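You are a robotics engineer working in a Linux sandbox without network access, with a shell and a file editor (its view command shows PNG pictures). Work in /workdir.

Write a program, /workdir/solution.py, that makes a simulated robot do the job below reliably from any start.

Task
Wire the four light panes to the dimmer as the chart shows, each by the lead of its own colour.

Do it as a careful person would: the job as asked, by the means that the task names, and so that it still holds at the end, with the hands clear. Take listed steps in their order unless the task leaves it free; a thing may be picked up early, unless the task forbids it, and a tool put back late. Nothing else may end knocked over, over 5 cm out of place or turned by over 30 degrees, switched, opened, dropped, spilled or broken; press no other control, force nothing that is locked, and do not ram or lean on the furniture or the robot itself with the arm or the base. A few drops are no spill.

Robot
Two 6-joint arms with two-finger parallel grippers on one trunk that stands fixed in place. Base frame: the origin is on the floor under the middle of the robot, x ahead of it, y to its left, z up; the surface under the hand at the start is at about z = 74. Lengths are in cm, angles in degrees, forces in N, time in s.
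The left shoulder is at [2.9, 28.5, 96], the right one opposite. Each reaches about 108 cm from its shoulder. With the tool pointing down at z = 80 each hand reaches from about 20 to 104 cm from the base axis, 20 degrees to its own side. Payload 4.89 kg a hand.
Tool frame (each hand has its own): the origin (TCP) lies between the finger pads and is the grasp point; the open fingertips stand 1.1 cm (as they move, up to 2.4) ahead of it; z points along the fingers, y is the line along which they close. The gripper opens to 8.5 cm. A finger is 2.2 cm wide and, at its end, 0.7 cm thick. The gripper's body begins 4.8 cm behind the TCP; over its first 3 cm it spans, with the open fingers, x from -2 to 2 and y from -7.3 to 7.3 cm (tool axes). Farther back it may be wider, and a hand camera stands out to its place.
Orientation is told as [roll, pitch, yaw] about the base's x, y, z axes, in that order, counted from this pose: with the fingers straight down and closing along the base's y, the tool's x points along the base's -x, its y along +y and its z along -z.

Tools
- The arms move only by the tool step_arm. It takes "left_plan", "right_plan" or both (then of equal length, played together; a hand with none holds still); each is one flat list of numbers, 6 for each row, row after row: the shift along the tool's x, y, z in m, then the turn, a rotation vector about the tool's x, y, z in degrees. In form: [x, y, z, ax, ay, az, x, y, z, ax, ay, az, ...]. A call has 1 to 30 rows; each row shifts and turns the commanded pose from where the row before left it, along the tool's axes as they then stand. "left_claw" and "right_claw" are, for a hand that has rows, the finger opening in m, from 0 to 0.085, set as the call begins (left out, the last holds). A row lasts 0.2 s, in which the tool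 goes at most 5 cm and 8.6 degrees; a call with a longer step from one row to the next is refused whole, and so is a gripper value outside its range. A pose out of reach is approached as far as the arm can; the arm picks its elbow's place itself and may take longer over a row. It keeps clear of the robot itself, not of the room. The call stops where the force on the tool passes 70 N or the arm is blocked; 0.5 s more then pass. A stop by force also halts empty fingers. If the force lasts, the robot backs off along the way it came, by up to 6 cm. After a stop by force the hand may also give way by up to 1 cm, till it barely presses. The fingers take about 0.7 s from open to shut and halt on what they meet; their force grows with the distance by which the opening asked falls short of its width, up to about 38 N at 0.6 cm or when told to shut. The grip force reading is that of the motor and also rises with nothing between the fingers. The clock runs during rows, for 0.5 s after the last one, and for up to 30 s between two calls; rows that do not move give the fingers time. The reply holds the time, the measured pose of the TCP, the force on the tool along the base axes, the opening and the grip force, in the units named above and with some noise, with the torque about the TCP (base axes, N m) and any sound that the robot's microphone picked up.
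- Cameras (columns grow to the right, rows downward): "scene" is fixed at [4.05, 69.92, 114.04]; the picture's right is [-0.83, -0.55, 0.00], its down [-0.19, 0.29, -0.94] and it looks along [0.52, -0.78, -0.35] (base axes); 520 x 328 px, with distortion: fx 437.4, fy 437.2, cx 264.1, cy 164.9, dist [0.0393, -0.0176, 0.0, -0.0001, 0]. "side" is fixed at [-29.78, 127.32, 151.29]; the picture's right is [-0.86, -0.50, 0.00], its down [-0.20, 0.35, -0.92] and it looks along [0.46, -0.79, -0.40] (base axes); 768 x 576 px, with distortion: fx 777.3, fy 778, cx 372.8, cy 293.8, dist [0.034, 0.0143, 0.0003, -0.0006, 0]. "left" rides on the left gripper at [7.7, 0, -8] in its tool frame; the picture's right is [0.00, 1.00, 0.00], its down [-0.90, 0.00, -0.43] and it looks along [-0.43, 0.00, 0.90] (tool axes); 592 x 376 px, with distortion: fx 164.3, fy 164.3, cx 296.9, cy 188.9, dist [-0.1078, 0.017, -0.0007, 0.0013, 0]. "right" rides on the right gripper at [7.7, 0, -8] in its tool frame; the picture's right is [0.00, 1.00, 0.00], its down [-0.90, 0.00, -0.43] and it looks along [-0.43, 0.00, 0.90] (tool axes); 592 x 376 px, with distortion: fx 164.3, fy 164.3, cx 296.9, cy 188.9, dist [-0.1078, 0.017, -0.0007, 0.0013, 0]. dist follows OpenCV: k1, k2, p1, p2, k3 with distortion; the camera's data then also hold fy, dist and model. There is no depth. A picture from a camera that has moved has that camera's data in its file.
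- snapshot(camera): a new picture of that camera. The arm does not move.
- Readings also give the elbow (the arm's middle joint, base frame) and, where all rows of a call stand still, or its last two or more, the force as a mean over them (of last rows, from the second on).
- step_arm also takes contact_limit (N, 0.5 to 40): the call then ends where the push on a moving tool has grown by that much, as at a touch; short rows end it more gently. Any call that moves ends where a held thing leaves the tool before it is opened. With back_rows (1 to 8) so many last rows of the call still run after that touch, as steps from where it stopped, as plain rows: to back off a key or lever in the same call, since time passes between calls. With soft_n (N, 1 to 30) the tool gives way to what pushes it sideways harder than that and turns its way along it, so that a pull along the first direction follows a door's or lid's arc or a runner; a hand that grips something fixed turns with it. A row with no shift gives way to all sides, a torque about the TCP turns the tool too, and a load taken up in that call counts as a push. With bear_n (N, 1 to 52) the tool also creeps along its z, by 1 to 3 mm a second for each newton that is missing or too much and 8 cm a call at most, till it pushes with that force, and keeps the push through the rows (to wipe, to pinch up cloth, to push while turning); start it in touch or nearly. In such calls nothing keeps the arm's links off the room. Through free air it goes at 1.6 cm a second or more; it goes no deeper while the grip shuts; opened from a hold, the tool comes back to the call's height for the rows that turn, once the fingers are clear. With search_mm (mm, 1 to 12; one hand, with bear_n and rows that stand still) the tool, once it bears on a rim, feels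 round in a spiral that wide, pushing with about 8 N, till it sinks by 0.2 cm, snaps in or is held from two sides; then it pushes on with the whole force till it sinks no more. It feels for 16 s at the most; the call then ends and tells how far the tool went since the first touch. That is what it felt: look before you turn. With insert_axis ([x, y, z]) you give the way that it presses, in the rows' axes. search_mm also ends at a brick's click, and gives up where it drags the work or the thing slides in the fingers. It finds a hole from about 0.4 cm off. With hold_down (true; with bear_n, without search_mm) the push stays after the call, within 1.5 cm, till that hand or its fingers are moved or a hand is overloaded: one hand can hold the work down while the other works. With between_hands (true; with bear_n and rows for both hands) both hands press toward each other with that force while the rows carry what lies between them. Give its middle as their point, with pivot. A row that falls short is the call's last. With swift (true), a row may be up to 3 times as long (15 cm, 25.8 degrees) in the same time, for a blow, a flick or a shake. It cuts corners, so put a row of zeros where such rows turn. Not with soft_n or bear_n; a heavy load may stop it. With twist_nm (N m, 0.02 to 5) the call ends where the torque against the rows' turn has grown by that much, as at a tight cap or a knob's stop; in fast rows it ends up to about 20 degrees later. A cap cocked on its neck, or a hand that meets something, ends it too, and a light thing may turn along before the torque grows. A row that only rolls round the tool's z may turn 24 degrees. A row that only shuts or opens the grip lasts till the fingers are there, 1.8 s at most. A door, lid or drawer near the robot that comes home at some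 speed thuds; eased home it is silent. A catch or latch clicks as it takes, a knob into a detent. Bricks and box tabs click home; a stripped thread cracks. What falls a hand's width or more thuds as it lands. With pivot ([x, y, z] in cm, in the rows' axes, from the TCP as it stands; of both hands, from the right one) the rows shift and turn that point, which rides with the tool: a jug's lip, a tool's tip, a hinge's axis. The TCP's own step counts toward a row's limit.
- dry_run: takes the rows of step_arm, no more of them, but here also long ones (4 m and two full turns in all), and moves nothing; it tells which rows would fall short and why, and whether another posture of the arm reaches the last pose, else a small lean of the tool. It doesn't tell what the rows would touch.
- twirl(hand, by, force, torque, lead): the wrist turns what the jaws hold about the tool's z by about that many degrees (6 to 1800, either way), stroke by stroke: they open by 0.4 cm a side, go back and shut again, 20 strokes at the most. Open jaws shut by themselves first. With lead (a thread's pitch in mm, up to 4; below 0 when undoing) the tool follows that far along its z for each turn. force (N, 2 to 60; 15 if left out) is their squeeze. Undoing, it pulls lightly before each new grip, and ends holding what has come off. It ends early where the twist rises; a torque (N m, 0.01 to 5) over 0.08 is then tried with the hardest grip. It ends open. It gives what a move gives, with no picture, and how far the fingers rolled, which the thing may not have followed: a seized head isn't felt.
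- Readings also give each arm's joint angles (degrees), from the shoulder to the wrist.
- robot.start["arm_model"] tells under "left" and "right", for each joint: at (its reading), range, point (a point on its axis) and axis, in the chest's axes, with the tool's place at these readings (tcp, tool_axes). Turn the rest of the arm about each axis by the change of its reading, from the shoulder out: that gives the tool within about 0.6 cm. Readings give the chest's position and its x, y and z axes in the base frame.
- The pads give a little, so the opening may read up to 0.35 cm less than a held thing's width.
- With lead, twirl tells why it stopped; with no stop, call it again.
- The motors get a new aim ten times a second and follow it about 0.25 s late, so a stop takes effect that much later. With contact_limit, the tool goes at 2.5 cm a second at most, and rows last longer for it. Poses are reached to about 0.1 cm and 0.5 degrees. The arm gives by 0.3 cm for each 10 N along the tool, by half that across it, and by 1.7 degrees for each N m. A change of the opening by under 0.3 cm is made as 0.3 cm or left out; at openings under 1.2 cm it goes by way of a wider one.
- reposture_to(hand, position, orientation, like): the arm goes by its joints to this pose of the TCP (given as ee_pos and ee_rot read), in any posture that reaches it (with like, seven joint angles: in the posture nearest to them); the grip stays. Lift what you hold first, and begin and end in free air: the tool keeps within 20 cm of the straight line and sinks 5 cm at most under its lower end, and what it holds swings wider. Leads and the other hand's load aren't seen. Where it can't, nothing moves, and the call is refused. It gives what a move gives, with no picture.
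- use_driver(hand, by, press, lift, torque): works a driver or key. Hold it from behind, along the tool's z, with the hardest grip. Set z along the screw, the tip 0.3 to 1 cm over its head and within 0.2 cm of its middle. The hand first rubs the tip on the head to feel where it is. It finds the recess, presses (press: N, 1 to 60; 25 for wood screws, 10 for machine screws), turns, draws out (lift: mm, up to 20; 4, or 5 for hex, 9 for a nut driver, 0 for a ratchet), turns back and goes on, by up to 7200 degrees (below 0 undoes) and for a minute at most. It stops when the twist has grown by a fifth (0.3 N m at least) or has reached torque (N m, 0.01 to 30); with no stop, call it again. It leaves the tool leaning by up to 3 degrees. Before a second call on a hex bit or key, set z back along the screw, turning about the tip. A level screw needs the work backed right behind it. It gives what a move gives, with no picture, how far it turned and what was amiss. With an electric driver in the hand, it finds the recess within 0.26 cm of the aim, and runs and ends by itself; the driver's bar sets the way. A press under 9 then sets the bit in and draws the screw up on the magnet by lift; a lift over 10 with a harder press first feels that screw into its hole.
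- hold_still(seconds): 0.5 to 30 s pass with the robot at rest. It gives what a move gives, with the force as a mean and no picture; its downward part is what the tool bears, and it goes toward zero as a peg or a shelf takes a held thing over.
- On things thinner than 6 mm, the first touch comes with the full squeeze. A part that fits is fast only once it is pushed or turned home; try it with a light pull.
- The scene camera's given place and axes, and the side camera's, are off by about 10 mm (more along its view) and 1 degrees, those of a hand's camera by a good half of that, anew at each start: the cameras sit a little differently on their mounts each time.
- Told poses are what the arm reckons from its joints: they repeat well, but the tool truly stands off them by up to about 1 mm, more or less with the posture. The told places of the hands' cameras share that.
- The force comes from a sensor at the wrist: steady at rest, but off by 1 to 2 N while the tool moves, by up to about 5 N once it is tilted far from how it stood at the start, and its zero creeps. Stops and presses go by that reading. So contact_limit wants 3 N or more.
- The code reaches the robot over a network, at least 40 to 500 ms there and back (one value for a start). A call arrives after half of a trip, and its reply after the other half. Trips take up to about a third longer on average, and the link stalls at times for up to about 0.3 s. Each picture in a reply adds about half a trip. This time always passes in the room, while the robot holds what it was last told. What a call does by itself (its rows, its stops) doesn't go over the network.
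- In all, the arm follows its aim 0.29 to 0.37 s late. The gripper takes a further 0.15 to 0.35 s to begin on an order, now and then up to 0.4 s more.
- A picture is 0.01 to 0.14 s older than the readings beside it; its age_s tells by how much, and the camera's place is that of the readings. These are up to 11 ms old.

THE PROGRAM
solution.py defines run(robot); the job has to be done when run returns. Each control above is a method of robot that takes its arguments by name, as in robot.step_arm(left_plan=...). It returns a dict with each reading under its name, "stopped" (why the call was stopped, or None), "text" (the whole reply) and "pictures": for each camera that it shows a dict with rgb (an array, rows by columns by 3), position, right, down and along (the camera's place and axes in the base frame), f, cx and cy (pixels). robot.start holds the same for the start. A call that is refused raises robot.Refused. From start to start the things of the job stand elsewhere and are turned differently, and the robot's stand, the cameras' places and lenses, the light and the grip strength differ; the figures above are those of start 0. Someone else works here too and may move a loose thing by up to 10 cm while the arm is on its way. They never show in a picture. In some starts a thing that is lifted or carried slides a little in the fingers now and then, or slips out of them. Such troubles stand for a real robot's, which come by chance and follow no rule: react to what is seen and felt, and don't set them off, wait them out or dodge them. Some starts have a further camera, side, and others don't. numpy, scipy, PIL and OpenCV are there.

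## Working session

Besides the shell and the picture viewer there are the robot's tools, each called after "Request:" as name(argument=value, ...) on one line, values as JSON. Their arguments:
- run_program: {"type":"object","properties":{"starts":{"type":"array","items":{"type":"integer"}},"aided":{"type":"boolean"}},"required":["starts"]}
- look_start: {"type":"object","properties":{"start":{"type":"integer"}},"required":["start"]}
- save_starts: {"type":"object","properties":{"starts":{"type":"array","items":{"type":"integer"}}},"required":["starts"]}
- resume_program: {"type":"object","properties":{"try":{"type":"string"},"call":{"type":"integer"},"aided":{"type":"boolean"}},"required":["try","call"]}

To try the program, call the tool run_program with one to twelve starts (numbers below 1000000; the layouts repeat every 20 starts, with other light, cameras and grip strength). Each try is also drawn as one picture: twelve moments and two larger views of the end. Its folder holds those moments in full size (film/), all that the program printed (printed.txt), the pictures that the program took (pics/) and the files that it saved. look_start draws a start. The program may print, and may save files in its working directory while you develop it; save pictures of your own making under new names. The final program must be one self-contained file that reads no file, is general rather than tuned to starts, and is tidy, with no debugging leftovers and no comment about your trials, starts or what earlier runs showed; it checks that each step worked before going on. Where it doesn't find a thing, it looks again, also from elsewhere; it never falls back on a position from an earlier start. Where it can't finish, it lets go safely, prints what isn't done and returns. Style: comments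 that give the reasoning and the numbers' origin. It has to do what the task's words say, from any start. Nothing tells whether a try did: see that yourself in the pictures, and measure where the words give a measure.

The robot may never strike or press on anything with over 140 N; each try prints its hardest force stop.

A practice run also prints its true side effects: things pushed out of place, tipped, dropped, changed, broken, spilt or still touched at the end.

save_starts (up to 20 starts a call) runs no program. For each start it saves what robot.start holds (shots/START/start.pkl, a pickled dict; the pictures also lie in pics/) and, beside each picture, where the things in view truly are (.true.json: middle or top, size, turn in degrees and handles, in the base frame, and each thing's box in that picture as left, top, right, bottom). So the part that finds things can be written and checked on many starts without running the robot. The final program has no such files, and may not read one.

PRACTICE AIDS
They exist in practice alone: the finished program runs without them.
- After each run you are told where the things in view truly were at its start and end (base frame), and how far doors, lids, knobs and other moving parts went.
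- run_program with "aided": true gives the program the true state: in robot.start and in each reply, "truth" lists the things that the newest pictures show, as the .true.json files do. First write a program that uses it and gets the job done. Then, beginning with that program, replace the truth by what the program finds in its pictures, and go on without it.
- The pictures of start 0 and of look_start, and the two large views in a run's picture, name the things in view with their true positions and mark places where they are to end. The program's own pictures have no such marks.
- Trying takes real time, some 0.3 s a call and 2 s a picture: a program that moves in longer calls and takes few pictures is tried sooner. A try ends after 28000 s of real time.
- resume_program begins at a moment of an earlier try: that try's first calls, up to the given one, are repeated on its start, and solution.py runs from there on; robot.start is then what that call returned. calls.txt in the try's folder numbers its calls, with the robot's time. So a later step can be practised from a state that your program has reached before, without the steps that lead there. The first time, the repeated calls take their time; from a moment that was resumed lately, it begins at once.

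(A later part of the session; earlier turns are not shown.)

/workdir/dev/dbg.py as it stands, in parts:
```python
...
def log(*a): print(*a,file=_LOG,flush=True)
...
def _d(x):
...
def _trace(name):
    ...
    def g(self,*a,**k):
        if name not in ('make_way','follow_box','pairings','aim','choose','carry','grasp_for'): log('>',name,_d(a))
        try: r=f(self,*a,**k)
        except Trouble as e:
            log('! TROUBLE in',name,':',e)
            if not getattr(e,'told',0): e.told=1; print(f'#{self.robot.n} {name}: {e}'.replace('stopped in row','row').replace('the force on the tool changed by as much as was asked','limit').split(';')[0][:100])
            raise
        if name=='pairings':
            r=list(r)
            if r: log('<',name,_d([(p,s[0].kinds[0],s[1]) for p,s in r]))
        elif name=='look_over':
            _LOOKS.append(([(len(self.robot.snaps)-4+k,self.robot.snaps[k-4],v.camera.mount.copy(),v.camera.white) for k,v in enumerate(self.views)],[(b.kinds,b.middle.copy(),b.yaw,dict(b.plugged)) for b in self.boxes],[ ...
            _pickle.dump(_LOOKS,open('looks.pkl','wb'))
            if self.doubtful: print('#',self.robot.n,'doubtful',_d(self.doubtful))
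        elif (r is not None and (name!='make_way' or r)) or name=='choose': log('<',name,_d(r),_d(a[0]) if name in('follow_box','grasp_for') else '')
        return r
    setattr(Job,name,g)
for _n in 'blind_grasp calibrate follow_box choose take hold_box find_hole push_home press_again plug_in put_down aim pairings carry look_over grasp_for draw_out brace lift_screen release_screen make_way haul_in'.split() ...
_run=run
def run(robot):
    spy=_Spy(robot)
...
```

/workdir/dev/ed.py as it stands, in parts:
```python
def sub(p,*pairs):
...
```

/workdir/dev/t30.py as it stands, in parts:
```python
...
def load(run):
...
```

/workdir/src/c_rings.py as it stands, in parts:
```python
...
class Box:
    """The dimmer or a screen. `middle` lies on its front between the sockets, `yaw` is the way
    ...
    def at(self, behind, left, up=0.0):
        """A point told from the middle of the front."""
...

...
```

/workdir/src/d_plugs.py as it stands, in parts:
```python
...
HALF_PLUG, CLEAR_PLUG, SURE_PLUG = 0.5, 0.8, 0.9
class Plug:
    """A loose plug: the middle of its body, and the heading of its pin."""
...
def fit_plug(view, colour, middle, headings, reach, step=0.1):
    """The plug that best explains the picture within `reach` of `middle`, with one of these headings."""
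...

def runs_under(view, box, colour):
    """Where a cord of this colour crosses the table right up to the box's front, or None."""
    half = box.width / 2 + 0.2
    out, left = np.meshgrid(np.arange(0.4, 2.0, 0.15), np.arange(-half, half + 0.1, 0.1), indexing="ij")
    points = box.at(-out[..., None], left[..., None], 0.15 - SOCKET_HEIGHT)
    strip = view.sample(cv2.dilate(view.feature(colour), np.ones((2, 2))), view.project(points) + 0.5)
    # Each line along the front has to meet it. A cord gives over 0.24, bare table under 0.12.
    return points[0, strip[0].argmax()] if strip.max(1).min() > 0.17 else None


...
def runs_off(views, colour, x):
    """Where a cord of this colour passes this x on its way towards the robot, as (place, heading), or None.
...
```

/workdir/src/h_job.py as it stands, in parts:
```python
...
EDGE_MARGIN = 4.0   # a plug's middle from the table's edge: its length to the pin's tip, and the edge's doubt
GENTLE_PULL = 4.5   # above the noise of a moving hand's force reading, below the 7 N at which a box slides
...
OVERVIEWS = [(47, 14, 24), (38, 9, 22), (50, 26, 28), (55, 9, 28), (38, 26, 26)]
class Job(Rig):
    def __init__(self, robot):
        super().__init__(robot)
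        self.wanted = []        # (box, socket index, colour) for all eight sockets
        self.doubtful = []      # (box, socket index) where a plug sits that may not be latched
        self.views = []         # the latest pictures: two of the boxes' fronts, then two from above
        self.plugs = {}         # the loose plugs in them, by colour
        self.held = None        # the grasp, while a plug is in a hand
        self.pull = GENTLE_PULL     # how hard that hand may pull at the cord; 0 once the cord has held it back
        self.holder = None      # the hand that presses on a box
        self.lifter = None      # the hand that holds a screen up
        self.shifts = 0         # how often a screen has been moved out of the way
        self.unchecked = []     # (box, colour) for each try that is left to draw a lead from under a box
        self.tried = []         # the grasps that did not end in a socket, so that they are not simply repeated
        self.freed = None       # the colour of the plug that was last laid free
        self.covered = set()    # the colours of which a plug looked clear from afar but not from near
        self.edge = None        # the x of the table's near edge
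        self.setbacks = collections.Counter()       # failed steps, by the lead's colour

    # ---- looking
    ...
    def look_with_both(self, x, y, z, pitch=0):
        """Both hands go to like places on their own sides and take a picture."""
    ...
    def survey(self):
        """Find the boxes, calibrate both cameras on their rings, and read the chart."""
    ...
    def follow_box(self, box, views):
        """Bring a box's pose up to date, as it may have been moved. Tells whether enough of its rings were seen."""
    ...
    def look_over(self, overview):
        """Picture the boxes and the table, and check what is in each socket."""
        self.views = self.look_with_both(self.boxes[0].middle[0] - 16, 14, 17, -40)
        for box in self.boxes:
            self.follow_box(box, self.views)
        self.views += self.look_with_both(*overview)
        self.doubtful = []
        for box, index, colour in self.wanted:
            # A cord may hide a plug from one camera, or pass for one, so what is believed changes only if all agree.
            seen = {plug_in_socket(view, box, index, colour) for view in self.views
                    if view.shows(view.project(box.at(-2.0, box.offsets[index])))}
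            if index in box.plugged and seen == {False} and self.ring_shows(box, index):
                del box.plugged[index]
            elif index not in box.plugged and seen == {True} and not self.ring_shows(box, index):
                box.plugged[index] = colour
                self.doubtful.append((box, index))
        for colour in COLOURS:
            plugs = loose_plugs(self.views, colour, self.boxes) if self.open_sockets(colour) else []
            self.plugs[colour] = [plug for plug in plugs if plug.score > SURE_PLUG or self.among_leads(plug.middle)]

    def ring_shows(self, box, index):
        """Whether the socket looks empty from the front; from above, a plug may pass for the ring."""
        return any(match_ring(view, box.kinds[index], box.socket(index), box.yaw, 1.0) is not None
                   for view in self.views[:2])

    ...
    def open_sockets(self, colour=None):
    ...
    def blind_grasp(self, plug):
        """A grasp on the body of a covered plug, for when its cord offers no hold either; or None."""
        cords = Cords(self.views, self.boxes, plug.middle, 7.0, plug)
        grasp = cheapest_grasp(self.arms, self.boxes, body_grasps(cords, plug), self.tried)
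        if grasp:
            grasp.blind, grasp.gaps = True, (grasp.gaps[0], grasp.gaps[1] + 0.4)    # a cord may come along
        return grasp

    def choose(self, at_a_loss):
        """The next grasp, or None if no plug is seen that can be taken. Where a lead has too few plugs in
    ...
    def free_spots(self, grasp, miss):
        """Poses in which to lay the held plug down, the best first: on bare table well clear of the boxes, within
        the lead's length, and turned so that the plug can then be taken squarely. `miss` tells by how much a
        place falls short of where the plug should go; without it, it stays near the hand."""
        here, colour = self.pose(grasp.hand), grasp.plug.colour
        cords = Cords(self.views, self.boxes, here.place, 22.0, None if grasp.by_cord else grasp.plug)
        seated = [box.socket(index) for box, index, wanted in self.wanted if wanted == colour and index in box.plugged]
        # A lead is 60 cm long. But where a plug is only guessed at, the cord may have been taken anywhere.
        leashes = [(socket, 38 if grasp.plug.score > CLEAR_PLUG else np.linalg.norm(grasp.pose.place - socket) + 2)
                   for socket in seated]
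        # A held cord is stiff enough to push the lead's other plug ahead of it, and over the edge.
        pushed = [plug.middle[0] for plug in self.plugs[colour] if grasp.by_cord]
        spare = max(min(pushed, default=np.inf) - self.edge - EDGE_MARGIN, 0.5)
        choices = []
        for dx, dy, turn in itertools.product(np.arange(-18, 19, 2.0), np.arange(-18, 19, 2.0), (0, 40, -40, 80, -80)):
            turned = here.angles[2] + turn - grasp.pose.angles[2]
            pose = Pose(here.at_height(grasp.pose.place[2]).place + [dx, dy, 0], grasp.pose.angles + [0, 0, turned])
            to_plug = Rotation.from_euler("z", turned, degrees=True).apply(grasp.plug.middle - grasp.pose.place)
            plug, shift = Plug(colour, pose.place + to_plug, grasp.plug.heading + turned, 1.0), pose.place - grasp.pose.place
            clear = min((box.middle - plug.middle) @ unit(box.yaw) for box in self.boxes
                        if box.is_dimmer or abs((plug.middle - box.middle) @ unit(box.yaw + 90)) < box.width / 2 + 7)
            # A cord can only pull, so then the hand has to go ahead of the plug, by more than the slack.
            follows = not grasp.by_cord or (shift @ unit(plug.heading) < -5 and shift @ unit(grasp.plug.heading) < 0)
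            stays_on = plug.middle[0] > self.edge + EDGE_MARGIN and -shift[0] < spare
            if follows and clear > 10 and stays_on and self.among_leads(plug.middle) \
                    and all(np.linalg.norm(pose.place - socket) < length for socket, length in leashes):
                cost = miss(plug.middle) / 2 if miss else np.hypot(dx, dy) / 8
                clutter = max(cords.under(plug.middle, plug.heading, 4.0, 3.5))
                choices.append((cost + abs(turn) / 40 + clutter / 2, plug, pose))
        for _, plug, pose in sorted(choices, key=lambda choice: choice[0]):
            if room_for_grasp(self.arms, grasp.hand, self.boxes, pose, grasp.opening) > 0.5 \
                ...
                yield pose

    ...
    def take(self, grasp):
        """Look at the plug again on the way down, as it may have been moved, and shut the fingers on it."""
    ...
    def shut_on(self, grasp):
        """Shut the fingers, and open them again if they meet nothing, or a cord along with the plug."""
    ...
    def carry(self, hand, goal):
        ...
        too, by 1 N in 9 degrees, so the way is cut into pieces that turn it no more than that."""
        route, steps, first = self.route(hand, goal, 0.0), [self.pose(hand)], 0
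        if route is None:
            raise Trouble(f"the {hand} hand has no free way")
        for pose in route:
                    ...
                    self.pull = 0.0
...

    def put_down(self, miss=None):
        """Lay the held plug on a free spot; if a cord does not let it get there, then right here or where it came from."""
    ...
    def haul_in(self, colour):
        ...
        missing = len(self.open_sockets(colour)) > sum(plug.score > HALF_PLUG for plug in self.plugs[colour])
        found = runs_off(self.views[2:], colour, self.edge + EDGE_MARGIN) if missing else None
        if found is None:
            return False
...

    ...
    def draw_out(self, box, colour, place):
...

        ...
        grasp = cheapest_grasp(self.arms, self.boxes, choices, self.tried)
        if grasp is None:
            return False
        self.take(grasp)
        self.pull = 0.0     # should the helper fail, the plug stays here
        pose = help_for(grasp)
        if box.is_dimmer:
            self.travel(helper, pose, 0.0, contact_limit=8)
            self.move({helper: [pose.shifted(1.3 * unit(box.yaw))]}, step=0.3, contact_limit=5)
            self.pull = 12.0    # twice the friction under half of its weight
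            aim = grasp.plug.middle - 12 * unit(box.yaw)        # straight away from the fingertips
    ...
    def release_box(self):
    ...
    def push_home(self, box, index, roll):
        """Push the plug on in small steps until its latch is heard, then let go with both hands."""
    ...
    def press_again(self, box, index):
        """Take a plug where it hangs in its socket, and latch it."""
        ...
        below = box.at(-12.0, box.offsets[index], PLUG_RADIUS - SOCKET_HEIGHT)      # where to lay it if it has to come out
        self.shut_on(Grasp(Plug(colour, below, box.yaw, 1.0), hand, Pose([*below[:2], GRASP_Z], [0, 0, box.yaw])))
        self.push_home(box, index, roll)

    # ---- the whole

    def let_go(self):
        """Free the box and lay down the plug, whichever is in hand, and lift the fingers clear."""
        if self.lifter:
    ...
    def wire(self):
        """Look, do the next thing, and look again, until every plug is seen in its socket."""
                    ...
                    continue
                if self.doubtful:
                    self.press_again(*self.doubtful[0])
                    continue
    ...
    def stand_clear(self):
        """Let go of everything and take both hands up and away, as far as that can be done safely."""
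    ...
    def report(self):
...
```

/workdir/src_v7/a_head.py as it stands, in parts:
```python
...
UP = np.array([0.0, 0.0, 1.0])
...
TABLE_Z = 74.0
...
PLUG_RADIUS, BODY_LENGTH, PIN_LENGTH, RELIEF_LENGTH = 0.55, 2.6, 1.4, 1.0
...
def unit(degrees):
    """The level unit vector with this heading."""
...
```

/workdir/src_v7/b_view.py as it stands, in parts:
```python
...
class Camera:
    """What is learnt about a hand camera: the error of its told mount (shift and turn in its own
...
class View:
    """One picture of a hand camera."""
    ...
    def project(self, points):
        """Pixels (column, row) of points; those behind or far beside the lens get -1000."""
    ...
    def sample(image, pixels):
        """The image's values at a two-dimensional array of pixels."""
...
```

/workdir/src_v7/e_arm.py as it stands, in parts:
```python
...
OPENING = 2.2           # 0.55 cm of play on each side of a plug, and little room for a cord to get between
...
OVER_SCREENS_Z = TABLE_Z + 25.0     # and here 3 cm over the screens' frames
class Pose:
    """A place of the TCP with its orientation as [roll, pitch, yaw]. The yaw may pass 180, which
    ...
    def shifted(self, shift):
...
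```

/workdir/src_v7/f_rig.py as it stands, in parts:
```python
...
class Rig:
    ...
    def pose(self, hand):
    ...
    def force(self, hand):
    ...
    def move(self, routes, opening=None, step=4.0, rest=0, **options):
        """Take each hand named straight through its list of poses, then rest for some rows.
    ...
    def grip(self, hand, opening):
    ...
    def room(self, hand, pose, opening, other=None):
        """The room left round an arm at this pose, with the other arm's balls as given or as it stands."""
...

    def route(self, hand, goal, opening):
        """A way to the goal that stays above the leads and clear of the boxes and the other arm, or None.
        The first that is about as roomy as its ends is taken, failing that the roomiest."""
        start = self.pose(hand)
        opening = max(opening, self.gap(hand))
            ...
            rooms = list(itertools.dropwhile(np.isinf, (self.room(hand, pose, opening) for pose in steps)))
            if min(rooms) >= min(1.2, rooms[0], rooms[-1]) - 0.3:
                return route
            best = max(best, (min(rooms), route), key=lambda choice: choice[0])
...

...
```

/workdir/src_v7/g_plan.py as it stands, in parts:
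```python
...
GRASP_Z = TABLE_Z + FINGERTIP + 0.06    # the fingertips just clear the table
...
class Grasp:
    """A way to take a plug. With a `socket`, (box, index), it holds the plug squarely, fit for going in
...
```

```bash
cd /workdir && cp -r src src_v8 && PYTHONPATH=dev python - <<'EOF'
from ed import *
# A: low routes for a carried plug
sub('f_rig.py',
('''    def route(self, hand, goal, opening):
        """A way to the goal that stays above the leads and clear of the boxes and the other arm, or None.
        The first that is about as roomy as its ends is taken, failing that the roomiest."""
''','''    def route(self, hand, goal, opening, enough=0.9):
        """A way to the goal that stays above the leads and clear of the boxes and the other arm, or None.
        The first that has enough room, or about as much as its ends, is taken; failing that the roomiest."""
'''),
('''            if min(rooms) >= min(1.2, rooms[0], rooms[-1]) - 0.3:
''','''            if min(rooms) >= min(enough, rooms[0] - 0.3, rooms[-1] - 0.3):
'''))
sub('h_job.py',
('''        route, steps, first = self.route(hand, goal, 0.0), [self.pose(hand)], 0
''','''        # A detour would drag the lead about, and so slow a hand needs little room.
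        route, steps, first = self.route(hand, goal, 0.0, enough=0.1), [self.pose(hand)], 0
'''),
# B: a box that is not seen
('''        self.views = self.look_with_both(self.boxes[0].middle[0] - 16, 14, 17, -40)
        for box in self.boxes:
            self.follow_box(box, self.views)
''','''        front = self.boxes[0].middle[0]
        self.views = self.look_with_both(front - 16, 14, 17, -40)
        lost = [box for box in self.boxes if not self.follow_box(box, self.views)]
        if lost:        # a screen that has been turned outwards shows its rings from farther out
            views = self.views + self.look_with_both(front - 16, 30, 17, -40)
            for box in lost:
                self.follow_box(box, views)
'''),
# D: the leash and the haul
('''        seated = [box.socket(index) for box, index, wanted in self.wanted if wanted == colour and index in box.plugged]
        # A lead is 60 cm long. But where a plug is only guessed at, the cord may have been taken anywhere.
        leashes = [(socket, 38 if grasp.plug.score > CLEAR_PLUG else np.linalg.norm(grasp.pose.place - socket) + 2)
                   for socket in seated]
''','''        rears = [box.at(-BODY_LENGTH - RELIEF_LENGTH, box.offsets[index])
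                 for box, index, wanted in self.wanted if wanted == colour and index in box.plugged]
        # A lead is 60 cm long. But where a plug is only guessed at, the cord may have been taken anywhere.
        leashes = [(rear, 36 if grasp.plug.score > CLEAR_PLUG else np.linalg.norm(here.place - rear) + 1) for rear in rears]
'''),
('''                    and all(np.linalg.norm(pose.place - socket) < length for socket, length in leashes):
''','''                    and all(np.linalg.norm(pose.place - rear) < length for rear, length in leashes):
'''),
('''        if grasp:
            self.take(grasp)
            self.put_down(lambda spot: -2 * spot[0])
        return bool(grasp)
''','''        if grasp is None:
            return False
        self.hauls[colour] += 1
        self.take(grasp)
        # The hanging plug keeps the cord taut. Drawn in along itself, it gets the slack for being lifted.
        self.move({grasp.hand: [grasp.pose.shifted(1.5 * UP - 5 * unit(heading))]}, contact_limit=GENTLE_PULL)
        self.put_down(lambda spot: -2 * spot[0])
        return True
'''),
('''        found = runs_off(self.views[2:], colour, self.edge + EDGE_MARGIN) if missing else None
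''','''        found = runs_off(self.views[2:], colour, self.edge + EDGE_MARGIN) if missing and self.hauls[colour] < 6 else None
'''),
('''        self.setbacks = collections.Counter()       # failed steps, by the lead's colour
''','''        self.hauls = collections.Counter()          # how often each lead has been drawn up over that edge
        self.setbacks = collections.Counter()       # failed steps, by the lead's colour
'''))
EOF
cat > dev/w8.py <<'EOF'

# pull test: after the job, picture the seated plugs from above, draw some out, picture them again
def _pull(J,box,index,amount):
    def ph(box,index,roll):
        hand,inward=J.held.hand,unit(box.yaw); p0=J.pose(hand)
        for k in range(14):
            J.move({hand:[J.pose(hand).shifted(-0.15*inward)]},step=0.1,rest=2)
            f=J.force(hand)@inward; went=(p0.place-J.pose(hand).place)@inward
            log('pull',k,round(went,2),round(f,1))
            if went-0.02*max(f,0)>amount: break
        box.plugged[index],J.held=J.held.plug.colour,None
        J.grip(hand,OPENING); u=J.pose(hand).shifted(-0.8*inward)
        J.move({hand:[u,u.shifted(-2.5*u.axes[:,2])]},step=1.0); J.release_box(); J.move({hand:[J.pose(hand).shifted(2.3*UP-3*inward)]})
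    J.push_home=ph
    try: J.press_again(box,index)
    except Trouble as t: print('pull failed',t)
    del J.push_home; J.let_go()
def _shots(J,tag,out):
    J.look_over(OVERVIEWS[0])
    for dx,z in ((7.7,25),(5.5,25)):
        vs=J.look_with_both(J.boxes[0].middle[0]+dx,14,z)
        out.append((tag,dx,[(v.picture,v.camera.mount.copy(),v.camera.white) for v in vs],[(b.kinds,b.middle.copy(),b.yaw,dict(b.plugged)) for b in J.boxes],J.robot.truth))
    _pickle.dump(out,open('above.pkl','wb'))
def _run(robot):
    J=Job(robot); out=[]
    J.survey(); J.wire(); _shots(J,'home',out)
    for b,i,a in ((0,0,0.35),(0,2,0.6),(1,0,0.35),(2,1,0.6)): _pull(J,J.boxes[b],i,a)
    _shots(J,'pulled',out)
    J.stand_clear(); J.report()
EOF
dev/mk.sh dev/dbg.py dev/w8.py
```

```text
(no output)
```

Request:
run_program(starts=[313,318], aided=true)

```text
start 313: the program ran to its end; ended at 1049 s after 535 calls; force stops 0; side effects: none; picture: runs/051_start313/film.png
truly, at the start (base frame, cm): green lead middle [43.0, -29.7, 74.2]; green plug middle [39.0, -15.7, 74.5], turned 152.0 degrees; green plug middle [43.8, -15.1, 74.5], turned 11.0 degrees; amber lead middle [38.8, 23.7, 74.2]; amber plug middle [37.8, 9.2, 74.5], turned 19.0 degrees; amber plug middle [42.6, 9.6, 74.5], turned 10.0 degrees; red lead middle [49.3, 20.0, 74.2]; red plug middle [46.5, 5.7, 74.5], turned 12.0 degrees; red plug middle [51.3, 5.6, 74.5], turned 4.0 degrees; blue lead middle [30.6, -21.2, 74.2]; blue plug middle [29.0, -6.7, 74.5], turned 148.0 degrees; blue plug middle [33.8, -7.0, 74.5], turned 1.0 degrees; green and amber screen middle [59.2, 13.8, 83.9], turned -87.0 degrees; wiring chart middle [77.3, -9.5, 91.3], turned -95.0 degrees; dimmer middle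 [59.6, -9.8, 77.3], turned -93.0 degrees; brass thumb nut middle [60.5, 30.0, 74.7], turned 90.0 degrees
truly, at the end (base frame, cm): green lead middle [41.0, 3.7, 75.9]; green plug middle [53.2, 18.6, 78.2], turned -81.0 degrees; green plug middle [53.9, -7.2, 78.2], turned -80.0 degrees; amber lead middle [41.1, -1.8, 75.8]; amber plug middle [53.5, -16.4, 78.2], turned -95.0 degrees; amber plug middle [53.1, 8.3, 78.1], turned 180.0 degrees; red lead middle [41.5, -17.8, 75.5]; red plug middle [53.3, -27.6, 78.1], turned 117.0 degrees; red plug middle [53.6, -2.6, 78.1], turned 94.0 degrees; blue lead middle [40.9, -23.6, 75.6]; blue plug middle [53.1, -11.7, 78.1], turned 71.0 degrees; blue plug middle [53.1, -37.8, 78.2], turned 83.0 degrees; grooved post middle [58.2, 48.0, 81.5], turned 0.0 degrees
All four panes are wired as the chart shows.
calls 535 real 870

start 318: the program ran to its end; ended at 1232 s after 552 calls; force stops 0; side effects: none; picture: runs/051_start318/film.png
truly, at the start (base frame, cm): green lead middle [39.7, -15.9, 74.5]; green plug middle [39.1, -1.6, 74.5], turned 4.0 degrees; green plug middle [43.8, -2.3, 74.5], turned -7.0 degrees; amber lead middle [31.6, 25.4, 74.3]; amber plug middle [26.6, 11.8, 74.5], turned -3.0 degrees; amber plug middle [31.3, 10.8, 74.5], turned -8.0 degrees; red lead middle [35.1, 22.7, 74.3]; red plug middle [38.3, 8.5, 74.5], turned 19.0 degrees; red plug middle [42.6, 10.3, 74.5], turned 23.0 degrees; blue lead middle [39.6, -24.8, 74.2]; blue plug middle [31.9, -12.5, 74.5], turned 54.0 degrees; blue plug middle [36.3, -10.7, 74.5], turned 26.0 degrees; wiring chart middle [74.8, 7.4, 91.3], turned -93.0 degrees; green and amber screen middle [58.7, 24.2, 83.9], turned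 -103.0 degrees; red and blue screen middle [56.5, -23.9, 83.9], turned -99.0 degrees; brass thumb nut middle [60.5, 40.0, 74.7], turned 90.0 degrees
truly, at the end (base frame, cm): green lead middle [41.7, 17.6, 75.9]; green plug middle [54.3, 30.5, 78.2], turned 58.0 degrees; green plug middle [54.1, 3.4, 78.2], turned -98.0 degrees; amber lead middle [39.5, 8.7, 75.7]; amber plug middle [52.6, -5.7, 78.2], turned -101.0 degrees; amber plug middle [51.3, 20.7, 78.1], turned -126.0 degrees; red lead middle [40.1, -3.1, 75.5]; red plug middle [51.1, -17.8, 78.2], turned 131.0 degrees; red plug middle [54.2, 8.0, 78.0], turned 117.0 degrees; blue lead middle [39.1, -13.6, 77.1]; blue plug middle [52.6, -1.1, 78.1], turned -116.0 degrees; blue plug middle [50.1, -28.0, 78.2], turned -96.0 degrees
All four panes are wired as the chart shows.
calls 552 real 927
```

```bash
cd /workdir && grep -h "^pull" runs/051_start313/log.txt | tr '\n' ';'; echo; grep -h "^pull" runs/051_start318/log.txt | tr '\n' ';'; echo; grep -h heard runs/051_start313/log.txt | tail -5 | cut -c1-250; cat > dev/t42.py <<'EOF'
import sys
exec(open('/workdir/dev/t30.py').read().split("if __name__")[0])
T=[]
for run in sys.argv[1:]:
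  for tag,dx,vs,bs,truth in pickle.load(open(f'/workdir/runs/{run}/above.pkl','rb')):
    views=[]
    for p,m,w in vs:
        c=Camera(); c.mount=m; c.white=w; views.append(View(p,c))
    boxes=[]
    for k,m,y,pl in bs: boxes.append(Box(k,m,y)); boxes[-1].plugged=pl
    row=[];txt=[]
    for box in boxes:
        for index in range(len(box.kinds)):
            colour=box.plugged[index]; m=box.at(-BODY_LENGTH/2,box.offsets[index])
            v=min(views,key=lambda v:np.linalg.norm(v.place-m))
            p=fit_plug(v,colour,m-0.4*unit(box.yaw),[box.yaw],0.9,0.05)
            txt.append(f'{(m-p.middle)@unit(box.yaw):5.2f}({p.score:.2f})')
            a,s=np.meshgrid(np.arange(3,-4,-.04),np.arange(2,-2,-.04),indexing='ij')
            im=v.sample(v.rgb,v.project(m+a[...,None]*unit(box.yaw)+s[...,None]*unit(box.yaw+90))).copy()
            im[int((3-1.3)/.04),:12]=(255,255,0); row.append(im)
    print(run,tag,dx,*txt); T.append(np.hstack(row))
cv2.imwrite('/tmp/a.png',np.hstack([np.vstack(T[:4]),np.vstack(T[4:8])])[...,::-1])
EOF
python dev/t42.py 051_start313 051_start318
```

```text
pull 0 0.0 2.0;pull 1 0.03 4.7;pull 2 0.03 7.5;pull 3 0.15 9.1;pull 4 0.31 9.0;pull 5 0.67 3.1;pull 0 0.01 4.5;pull 1 0.02 7.3;pull 2 0.06 9.1;pull 3 0.25 9.2;pull 4 0.36 9.3;pull 5 0.69 3.7;pull 0 0.01 3.2;pull 1 0.02 5.7;pull 2 0.11 9.6;pull 3 0.17 9.0;pull 4 0.59 3.4;pull 0 0.0 2.0;pull 1 0.03 8.3;pull 2 0.11 8.9;pull 3 0.27 9.2;pull 4 0.63 2.4;pull 5 0.73 3.2;
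pull 0 0.01 3.8;pull 1 0.02 8.1;pull 2 0.12 8.4;pull 3 0.29 8.6;pull 4 0.38 9.5;pull 5 0.79 2.7;pull 0 0.01 2.7;pull 1 0.02 9.2;pull 2 0.16 9.9;pull 3 0.29 10.2;pull 4 0.65 3.8;pull 5 0.69 4.0;pull 0 0.02 2.8;pull 1 0.04 6.7;pull 2 0.09 8.8;pull 3 0.22 9.2;pull 4 0.64 2.5;pull 0 0.01 2.4;pull 1 0.01 7.9;pull 2 0.11 8.3;pull 3 0.17 8.7;pull 4 0.34 9.0;pull 5 0.74 3.5;
  #213 t421/341 L 3r [52.68,18.55,80.03] [-0.1,-1.6,3.5] F[-10.5,-0.6,-0.8] g1.08   heard: snap rF[8,2,45]
  #256 t503/409 L 3r [53.72,-6.75,80.10] [-12.1,-0.2,-2.7] F[-8.9,1.1,-0.5] g1.08   heard: snap rF[7,2,44]
  #320 t647/550 R 3r [52.85,-37.79,80.10] [0.0,0.0,-3.6] F[-9.6,-0.9,0.5] g1.08   heard: snap lF[6,-4,44]
  #366 t739/631 R 2r [53.53,-12.18,80.01] [12.2,-1.6,-3.0] F[-8.8,0.5,0.4] g1.08   heard: snap lF[10,-2,45]
  #410 t829/726 R 2r [53.13,-16.76,80.00] [12.3,-1.7,-3.2] F[-8.9,-0.7,-1.2] g1.08   heard: snap lF[8,-0,45]
051_start313 home 7.7 -0.05(0.97)  0.10(0.98) -0.10(0.94)  0.15(0.96)  0.00(0.96)  0.00(0.99) -0.05(0.95) -0.05(0.97)
051_start313 home 5.5 -0.20(0.98)  0.00(0.98) -0.25(0.93)  0.05(0.97) -0.15(0.96) -0.10(0.99) -0.10(0.96) -0.25(0.95)
051_start313 pulled 7.7  0.70(0.97)  0.10(0.98)  0.70(0.96)  0.10(0.97)  0.50(0.96) -0.10(0.99) -0.10(0.95)  0.70(0.97)
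051_start313 pulled 5.5  0.65(0.98)  0.05(0.98)  0.75(0.97)  0.05(0.97)  0.55(0.95) -0.10(0.99) -0.10(0.96)  0.80(0.95)
051_start318 home 7.7 -0.10(0.96)  0.10(0.97)  0.10(0.93)  0.30(0.97)  0.05(0.96)  0.10(0.99)  0.15(0.94)  0.10(0.96)
051_start318 home 5.5 -0.30(0.95)  0.05(0.96)  0.05(0.94)  0.15(0.97) -0.05(0.96) -0.05(0.99) -0.00(0.95) -0.00(0.96)
051_start318 pulled 7.7  0.75(0.95)  0.05(0.97)  0.85(0.95)  0.25(0.97)  0.60(0.96)  0.05(0.98)  0.15(0.94)  0.70(0.96)
051_start318 pulled 5.5  0.75(0.96)  0.00(0.96)  0.85(0.95)  0.10(0.97)  0.55(0.97) -0.05(0.99) -0.05(0.95)  0.70(0.96)[ WARN:0@0.841] global loadsave.cpp:1063 imwrite_ Unsupported depth image for selected encoder is fallbacked to CV_8U.
```

View /tmp/a.png

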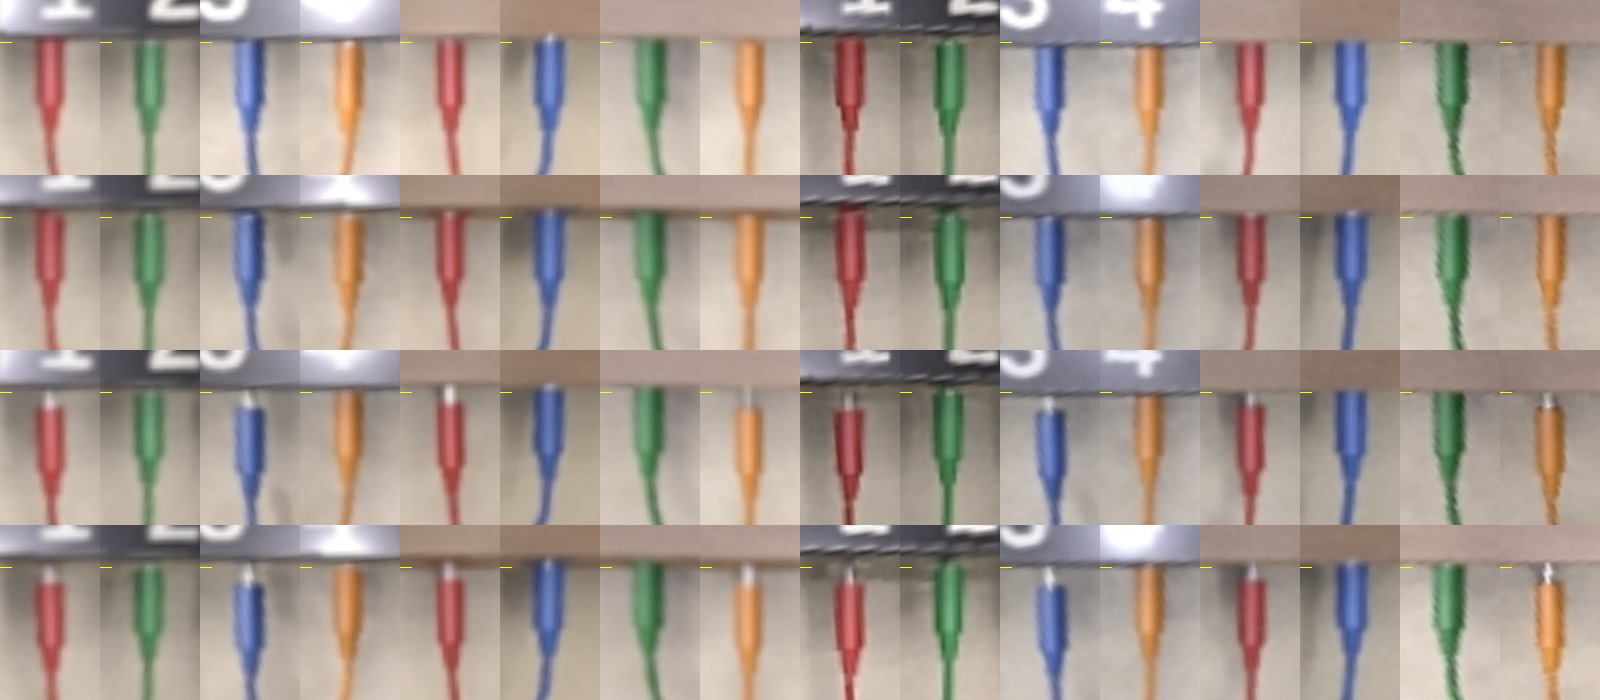

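```bash
cd /workdir && PYTHONPATH=dev python - <<'EOF'
from ed import *
sub('d_plugs.py',
('''def runs_under(view, box, colour):
''','''def stands_out(view, box, index, colour):
    """Whether this picture from above shows the plug in the socket short of home."""
    home = box.at(-BODY_LENGTH / 2, box.offsets[index])
    plug = fit_plug(view, colour, home - 0.4 * unit(box.yaw), [box.yaw], 0.9, 0.05)
    # A latched plug measures up to 0.2 cm; one that has slipped its latch, over 0.5.
    return plug.score > CLEAR_PLUG and (home - plug.middle) @ unit(box.yaw) > 0.35


def runs_under(view, box, colour):
'''))
sub('h_job.py',
('''        self.views = []         # the latest''','''        self.pressed = []       # those of them that have been latched anew
        self.views = []         # the latest'''),
('''    def ring_shows(self, box, index):
''','''    def inspect(self):
        """A pull at a cord may have drawn a plug part way out again, which only shows from above the boxes' fronts."""
        views = self.look_with_both(self.boxes[0].middle[0] + 5.5, 14, OVER_SCREENS_Z - TABLE_Z)
        for box, index, colour in self.wanted:
            view = min(views, key=lambda view: np.linalg.norm(view.place - box.socket(index)))
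            # Where the picture is still against a latch that has been heard twice, it is the picture that errs.
            if stands_out(view, box, index, colour) and self.pressed.count((box, index)) < 2:
                self.doubtful.append((box, index))

    def ring_shows(self, box, index):
'''),
('''        self.shut_on(Grasp(Plug(colour, below, box.yaw, 1.0), hand, Pose([*below[:2], GRASP_Z], [0, 0, box.yaw])))
        self.push_home(box, index, roll)
''','''        self.shut_on(Grasp(Plug(colour, below, box.yaw, 1.0), hand, Pose([*below[:2], GRASP_Z], [0, 0, box.yaw])))
        # A loose plug slides at 3 N. One that holds is drawn past its latch, 0.4 cm, or no snap could tell that it is home.
        if self.move({hand: [pose.shifted(-0.35 * unit(box.yaw))]}, step=0.1, contact_limit=5):
            self.move({hand: [pose.shifted(-0.9 * unit(box.yaw))]}, step=0.1)
        self.push_home(box, index, roll)
        self.pressed.append((box, index))
'''),
('''                if self.doubtful:
                    self.press_again''','''                if not self.open_sockets() and not self.doubtful:
                    self.inspect()
                if self.doubtful:
                    self.press_again'''))
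import re
s=open('/workdir/dev/dbg.py').read()
s=s.replace("make_way haul_in'.split()","make_way haul_in inspect'.split()")
s=s.replace("        elif (r is not None and","        elif name=='inspect':\n            if self.doubtful: print('#',self.robot.n,'stands out',_d(self.doubtful))\n        elif (r is not None and")
s=s.replace("_run=run\n","""_so=stands_out
def stands_out(view,box,index,colour):
    home=box.at(-BODY_LENGTH/2,box.offsets[index]); p=fit_plug(view,colour,home-0.4*unit(box.yaw),[box.yaw],0.9,0.05)
    log('  standout',box.kinds[0],index,f'{(home-p.middle)@unit(box.yaw):.2f} {p.score:.2f}'); return _so(view,box,index,colour)
_run=run
""")
open('/workdir/dev/dbg.py','w').write(s)
s=open('/workdir/dev/w8.py').read()
s=s[:s.index('def _shots')]+'''def _run(robot):
    J=Job(robot)
    J.survey(); J.wire(); print('wired',robot.n)
    J.press_again(J.boxes[0],1); J.let_go(); J.press_again(J.boxes[1],1); J.let_go(); print('latched ones pressed',robot.n)
    for b,i,a in ((0,0,0.0),(0,3,0.2),(2,1,0.0)): _pull(J,J.boxes[b],i,a)
    J.pressed=[]; print('pulled',robot.n)
    J.wire()
    J.stand_clear(); J.report()
'''
s=s.replace("        for k in range(14):\n","        for k in range(14):\n            if (p0.place-J.pose(hand).place)@inward>=amount: break\n")
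open('/workdir/dev/w8.py','w').write(s)
EOF
dev/mk.sh dev/dbg.py dev/w8.py; awk 'length>125' src/*.py; grep -n "choose\|^> haul_in (green)" runs/050_start274/log.txt | sed -n 1,30p | cut -c1-150
```

```text
94:< choose Grasp(left red [50.13,1.35] h-81 s0.96 to=('red', 0) [50.09,1.59,76.47] [0,0,-81] o2.2) 
159:< choose Grasp(left red [56.66,1.04] h0 s0.97 to=('white', 0) [56.41,1.04,76.47] [0,0,0] o2.2) 
221:< choose Grasp(left amber [40.69,1.90] h-90 s0.89 to=None [40.69,2.90,76.47] [0,0,65] o2.8) 
226:> haul_in (green)
259:< choose Grasp(left amber [40.57,7.30] h-123 s0.88 to=None [41.12,8.14,76.47] [0,0,57] o2.2) 
264:> haul_in (green)
297:< choose Grasp(right amber [44.58,11.06] h-124 s0.95 to=('green', 1) [44.72,11.26,76.47] [0,0,-124] o2.2) 
361:< choose Grasp(right amber [35.96,1.86] h-99 s0.94 to=('white', 3) [36.00,2.11,76.47] [0,0,-99] o2.2) 
425:< choose Grasp(right blue [37.61,-15.08] h86 s0.98 to=('red', 1) [37.59,-15.33,76.47] [0,0,86] o2.2) 
487:< choose Grasp(right blue [32.84,-14.82] h86 s0.97 to=('white', 2) [32.82,-15.07,76.47] [0,0,86] o2.2) 
545:< choose Grasp(left green [35.68,-7.73] h-111 s0.93 to=('white', 1) [35.76,-7.50,76.47] [0,0,-111] o2.2) 
603:< choose None 
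608:> haul_in (green)
636:< choose None 
641:> haul_in (green)
669:< choose None 
674:> haul_in (green)
702:< choose None 
707:> haul_in (green)
735:< choose None 
740:> haul_in (green)
768:< choose None 
773:> haul_in (green)
801:< choose None 
806:> haul_in (green)
834:< choose None 
839:> haul_in (green)
868:< choose None 
873:> haul_in (green)
901:< choose None 
```

Request:
run_program(starts=[317,302], aided=true)

```text
start 317: the program crashed; ended at 1047 s after 523 calls; force stops 0; side effects: lp dimmer is still touched; lp green lead b is still touched; picture: runs/052_start317/film.png
truly, at the start (base frame, cm): green lead middle [48.8, -26.0, 74.2]; green plug middle [44.7, -12.0, 74.5], turned 152.0 degrees; green plug middle [49.4, -11.4, 74.5], turned 11.0 degrees; amber lead middle [33.9, 33.2, 74.2]; amber plug middle [33.5, 18.6, 74.5], turned 24.0 degrees; amber plug middle [37.9, 19.3, 74.5], turned 8.0 degrees; red lead middle [41.3, 27.0, 74.2]; red plug middle [39.2, 12.6, 74.5], turned 6.0 degrees; red plug middle [43.9, 12.7, 74.5], turned 13.0 degrees; blue lead middle [32.0, -14.6, 74.2]; blue plug middle [32.7, 0.0, 74.5], turned 139.0 degrees; blue plug middle [37.4, -1.1, 74.5], turned -9.0 degrees; red and blue screen middle [59.7, -23.8, 83.9], turned -89.0 degrees; green and amber screen middle [59.2, 25.2, 83.9], turned -82.0 degrees; wiring chart middle [77.0, -7.1, 91.3], turned -91.0 degrees; brass thumb nut middle [60.5, 40.0, 74.7], turned 90.0 degrees
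truly, at the end (base frame, cm): green lead middle [39.3, 16.7, 75.7]; green plug middle [52.8, 29.5, 78.2], turned -79.0 degrees; green plug middle [51.4, 3.6, 78.1], turned -119.0 degrees; amber lead middle [40.5, 7.7, 75.8]; amber plug middle [52.3, -6.0, 78.2], turned -103.0 degrees; amber plug middle [54.3, 19.4, 78.2], turned 112.0 degrees; red lead middle [42.8, -7.5, 76.0]; red plug middle [53.9, -18.8, 78.2], turned 97.0 degrees; red plug middle [55.1, 7.5, 78.2], turned 80.0 degrees; blue lead middle [42.0, -14.2, 75.8]; blue plug middle [53.2, -1.5, 78.2], turned -92.0 degrees; blue plug middle [54.0, -28.9, 78.2], turned -87.0 degrees; dimmer middle [59.3, -0.4, 77.3], turned -101.0 degrees; wiring chart middle [77.0, -7.1, 91.3], turned -91.0 degrees; red and blue screen middle [59.6, -23.8, 83.9], turned -89.0 degrees; green and amber screen middle [59.2, 25.2, 83.9], turned -82.0 degrees
wired 479
#523 push_home: the plug did not latch
Traceback (most recent call last):
  File "solution.py", line 1790, in run
    _run(spy)
    ~~~~^^^^^
  File "solution.py", line 1813, in _run
    J.press_again(J.boxes[0],1); J.let_go(); J.press_again(J.boxes[1],1); J.let_go(); print('latched ones pressed',robot.n)
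    ~~~~~~~~~~~~~^^^^^^^^^^^^^^
  File "solution.py", line 1765, in g
    try: r=f(self,*a,**k)
           ~^^^^^^^^^^^^^
  File "solution.py", line 1640, in press_again
    self.push_home(box, index, roll)
    ~~~~~~~~~~~~~~^^^^^^^^^^^^^^^^^^
  File "solution.py", line 1765, in g
    try: r=f(self,*a,**k)
           ~^^^^^^^^^^^^^
  File "solution.py", line 1602, in push_home
    raise Trouble("the plug did not latch")
<run_path>.Trouble: the plug did not latch

start 302: the program crashed; ended at 1377 s after 708 calls; force stops 0; side effects: lp screen b is still touched; lp blue lead a is still touched; picture: runs/052_start302/film.png
truly, at the start (base frame, cm): green lead middle [43.0, -26.3, 74.3]; green plug middle [46.3, -12.2, 74.5], turned 158.0 degrees; green plug middle [50.7, -13.9, 74.5], turned 156.0 degrees; amber lead middle [37.0, 20.1, 74.3]; amber plug middle [28.5, 8.0, 74.5], turned 155.0 degrees; amber plug middle [33.2, 6.2, 74.5], turned 159.0 degrees; red lead middle [42.8, 15.1, 74.2]; red plug middle [40.5, 0.7, 74.5], turned 4.0 degrees; red plug middle [45.3, 0.7, 74.5], turned 10.0 degrees; blue lead middle [39.9, -23.7, 74.3]; blue plug middle [29.9, -13.0, 74.5], turned 34.0 degrees; blue plug middle [34.0, -10.4, 74.5], turned 34.0 degrees; red and blue screen middle [61.0, -24.0, 83.9], turned -90.0 degrees; green and amber screen middle [56.0, 24.8, 83.9], turned -100.0 degrees; wiring chart middle [77.0, 8.6, 91.3], turned -91.0 degrees; dimmer middle [57.5, 0.6, 77.3], turned -92.0 degrees
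truly, at the end (base frame, cm): green lead middle [41.8, 16.6, 76.6]; green plug middle [51.2, 30.8, 78.2], turned 78.0 degrees; green plug middle [51.0, 4.9, 78.2], turned 79.0 degrees; amber lead middle [37.1, 10.2, 75.6]; amber plug middle [49.2, -4.1, 78.2], turned -104.0 degrees; amber plug middle [49.6, 20.7, 78.2], turned 85.0 degrees; red lead middle [44.7, -1.2, 76.5]; red plug middle [55.3, -18.9, 78.2], turned 94.0 degrees; red plug middle [52.0, 9.4, 78.2], turned -101.0 degrees; blue lead middle [46.2, -10.8, 77.4]; blue plug middle [51.9, -29.2, 78.3], turned 99.0 degrees; blue plug middle [50.2, 0.3, 78.2], turned 80.0 degrees; red and blue screen middle [61.0, -24.0, 83.9], turned -90.0 degrees; dimmer middle [56.2, 1.5, 77.3], turned -101.0 degrees; wiring chart middle [77.0, 8.6, 91.3], turned -91.0 degrees; green and amber screen middle [56.0, 24.8, 83.9], turned -100.0 degrees
#251 carry: a cord holds the hand back
#256 carry: a cord holds the hand back
#478 take: the fingers shut to 0.0 cm, which is not the plug's width
#495 take: the fingers shut to 0.0 cm, which is not the plug's width
wired 636
#708 push_home: the plug did not latch
Traceback (most recent call last):
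  File "solution.py", line 1790, in run
    _run(spy)
    ~~~~^^^^^
  File "solution.py", line 1813, in _run
    J.press_again(J.boxes[0],1); J.let_go(); J.press_again(J.boxes[1],1); J.let_go(); print('latched ones pressed',robot.n)
                                             ~~~~~~~~~~~~~^^^^^^^^^^^^^^
  File "solution.py", line 1765, in g
    try: r=f(self,*a,**k)
           ~^^^^^^^^^^^^^
  File "solution.py", line 1640, in press_again
    self.push_home(box, index, roll)
    ~~~~~~~~~~~~~~^^^^^^^^^^^^^^^^^^
  File "solution.py", line 1765, in g
    try: r=f(self,*a,**k)
           ~^^^^^^^^^^^^^
  File "solution.py", line 1602, in push_home
    raise Trouble("the plug did not latch")
<run_path>.Trouble: the plug did not latch
```

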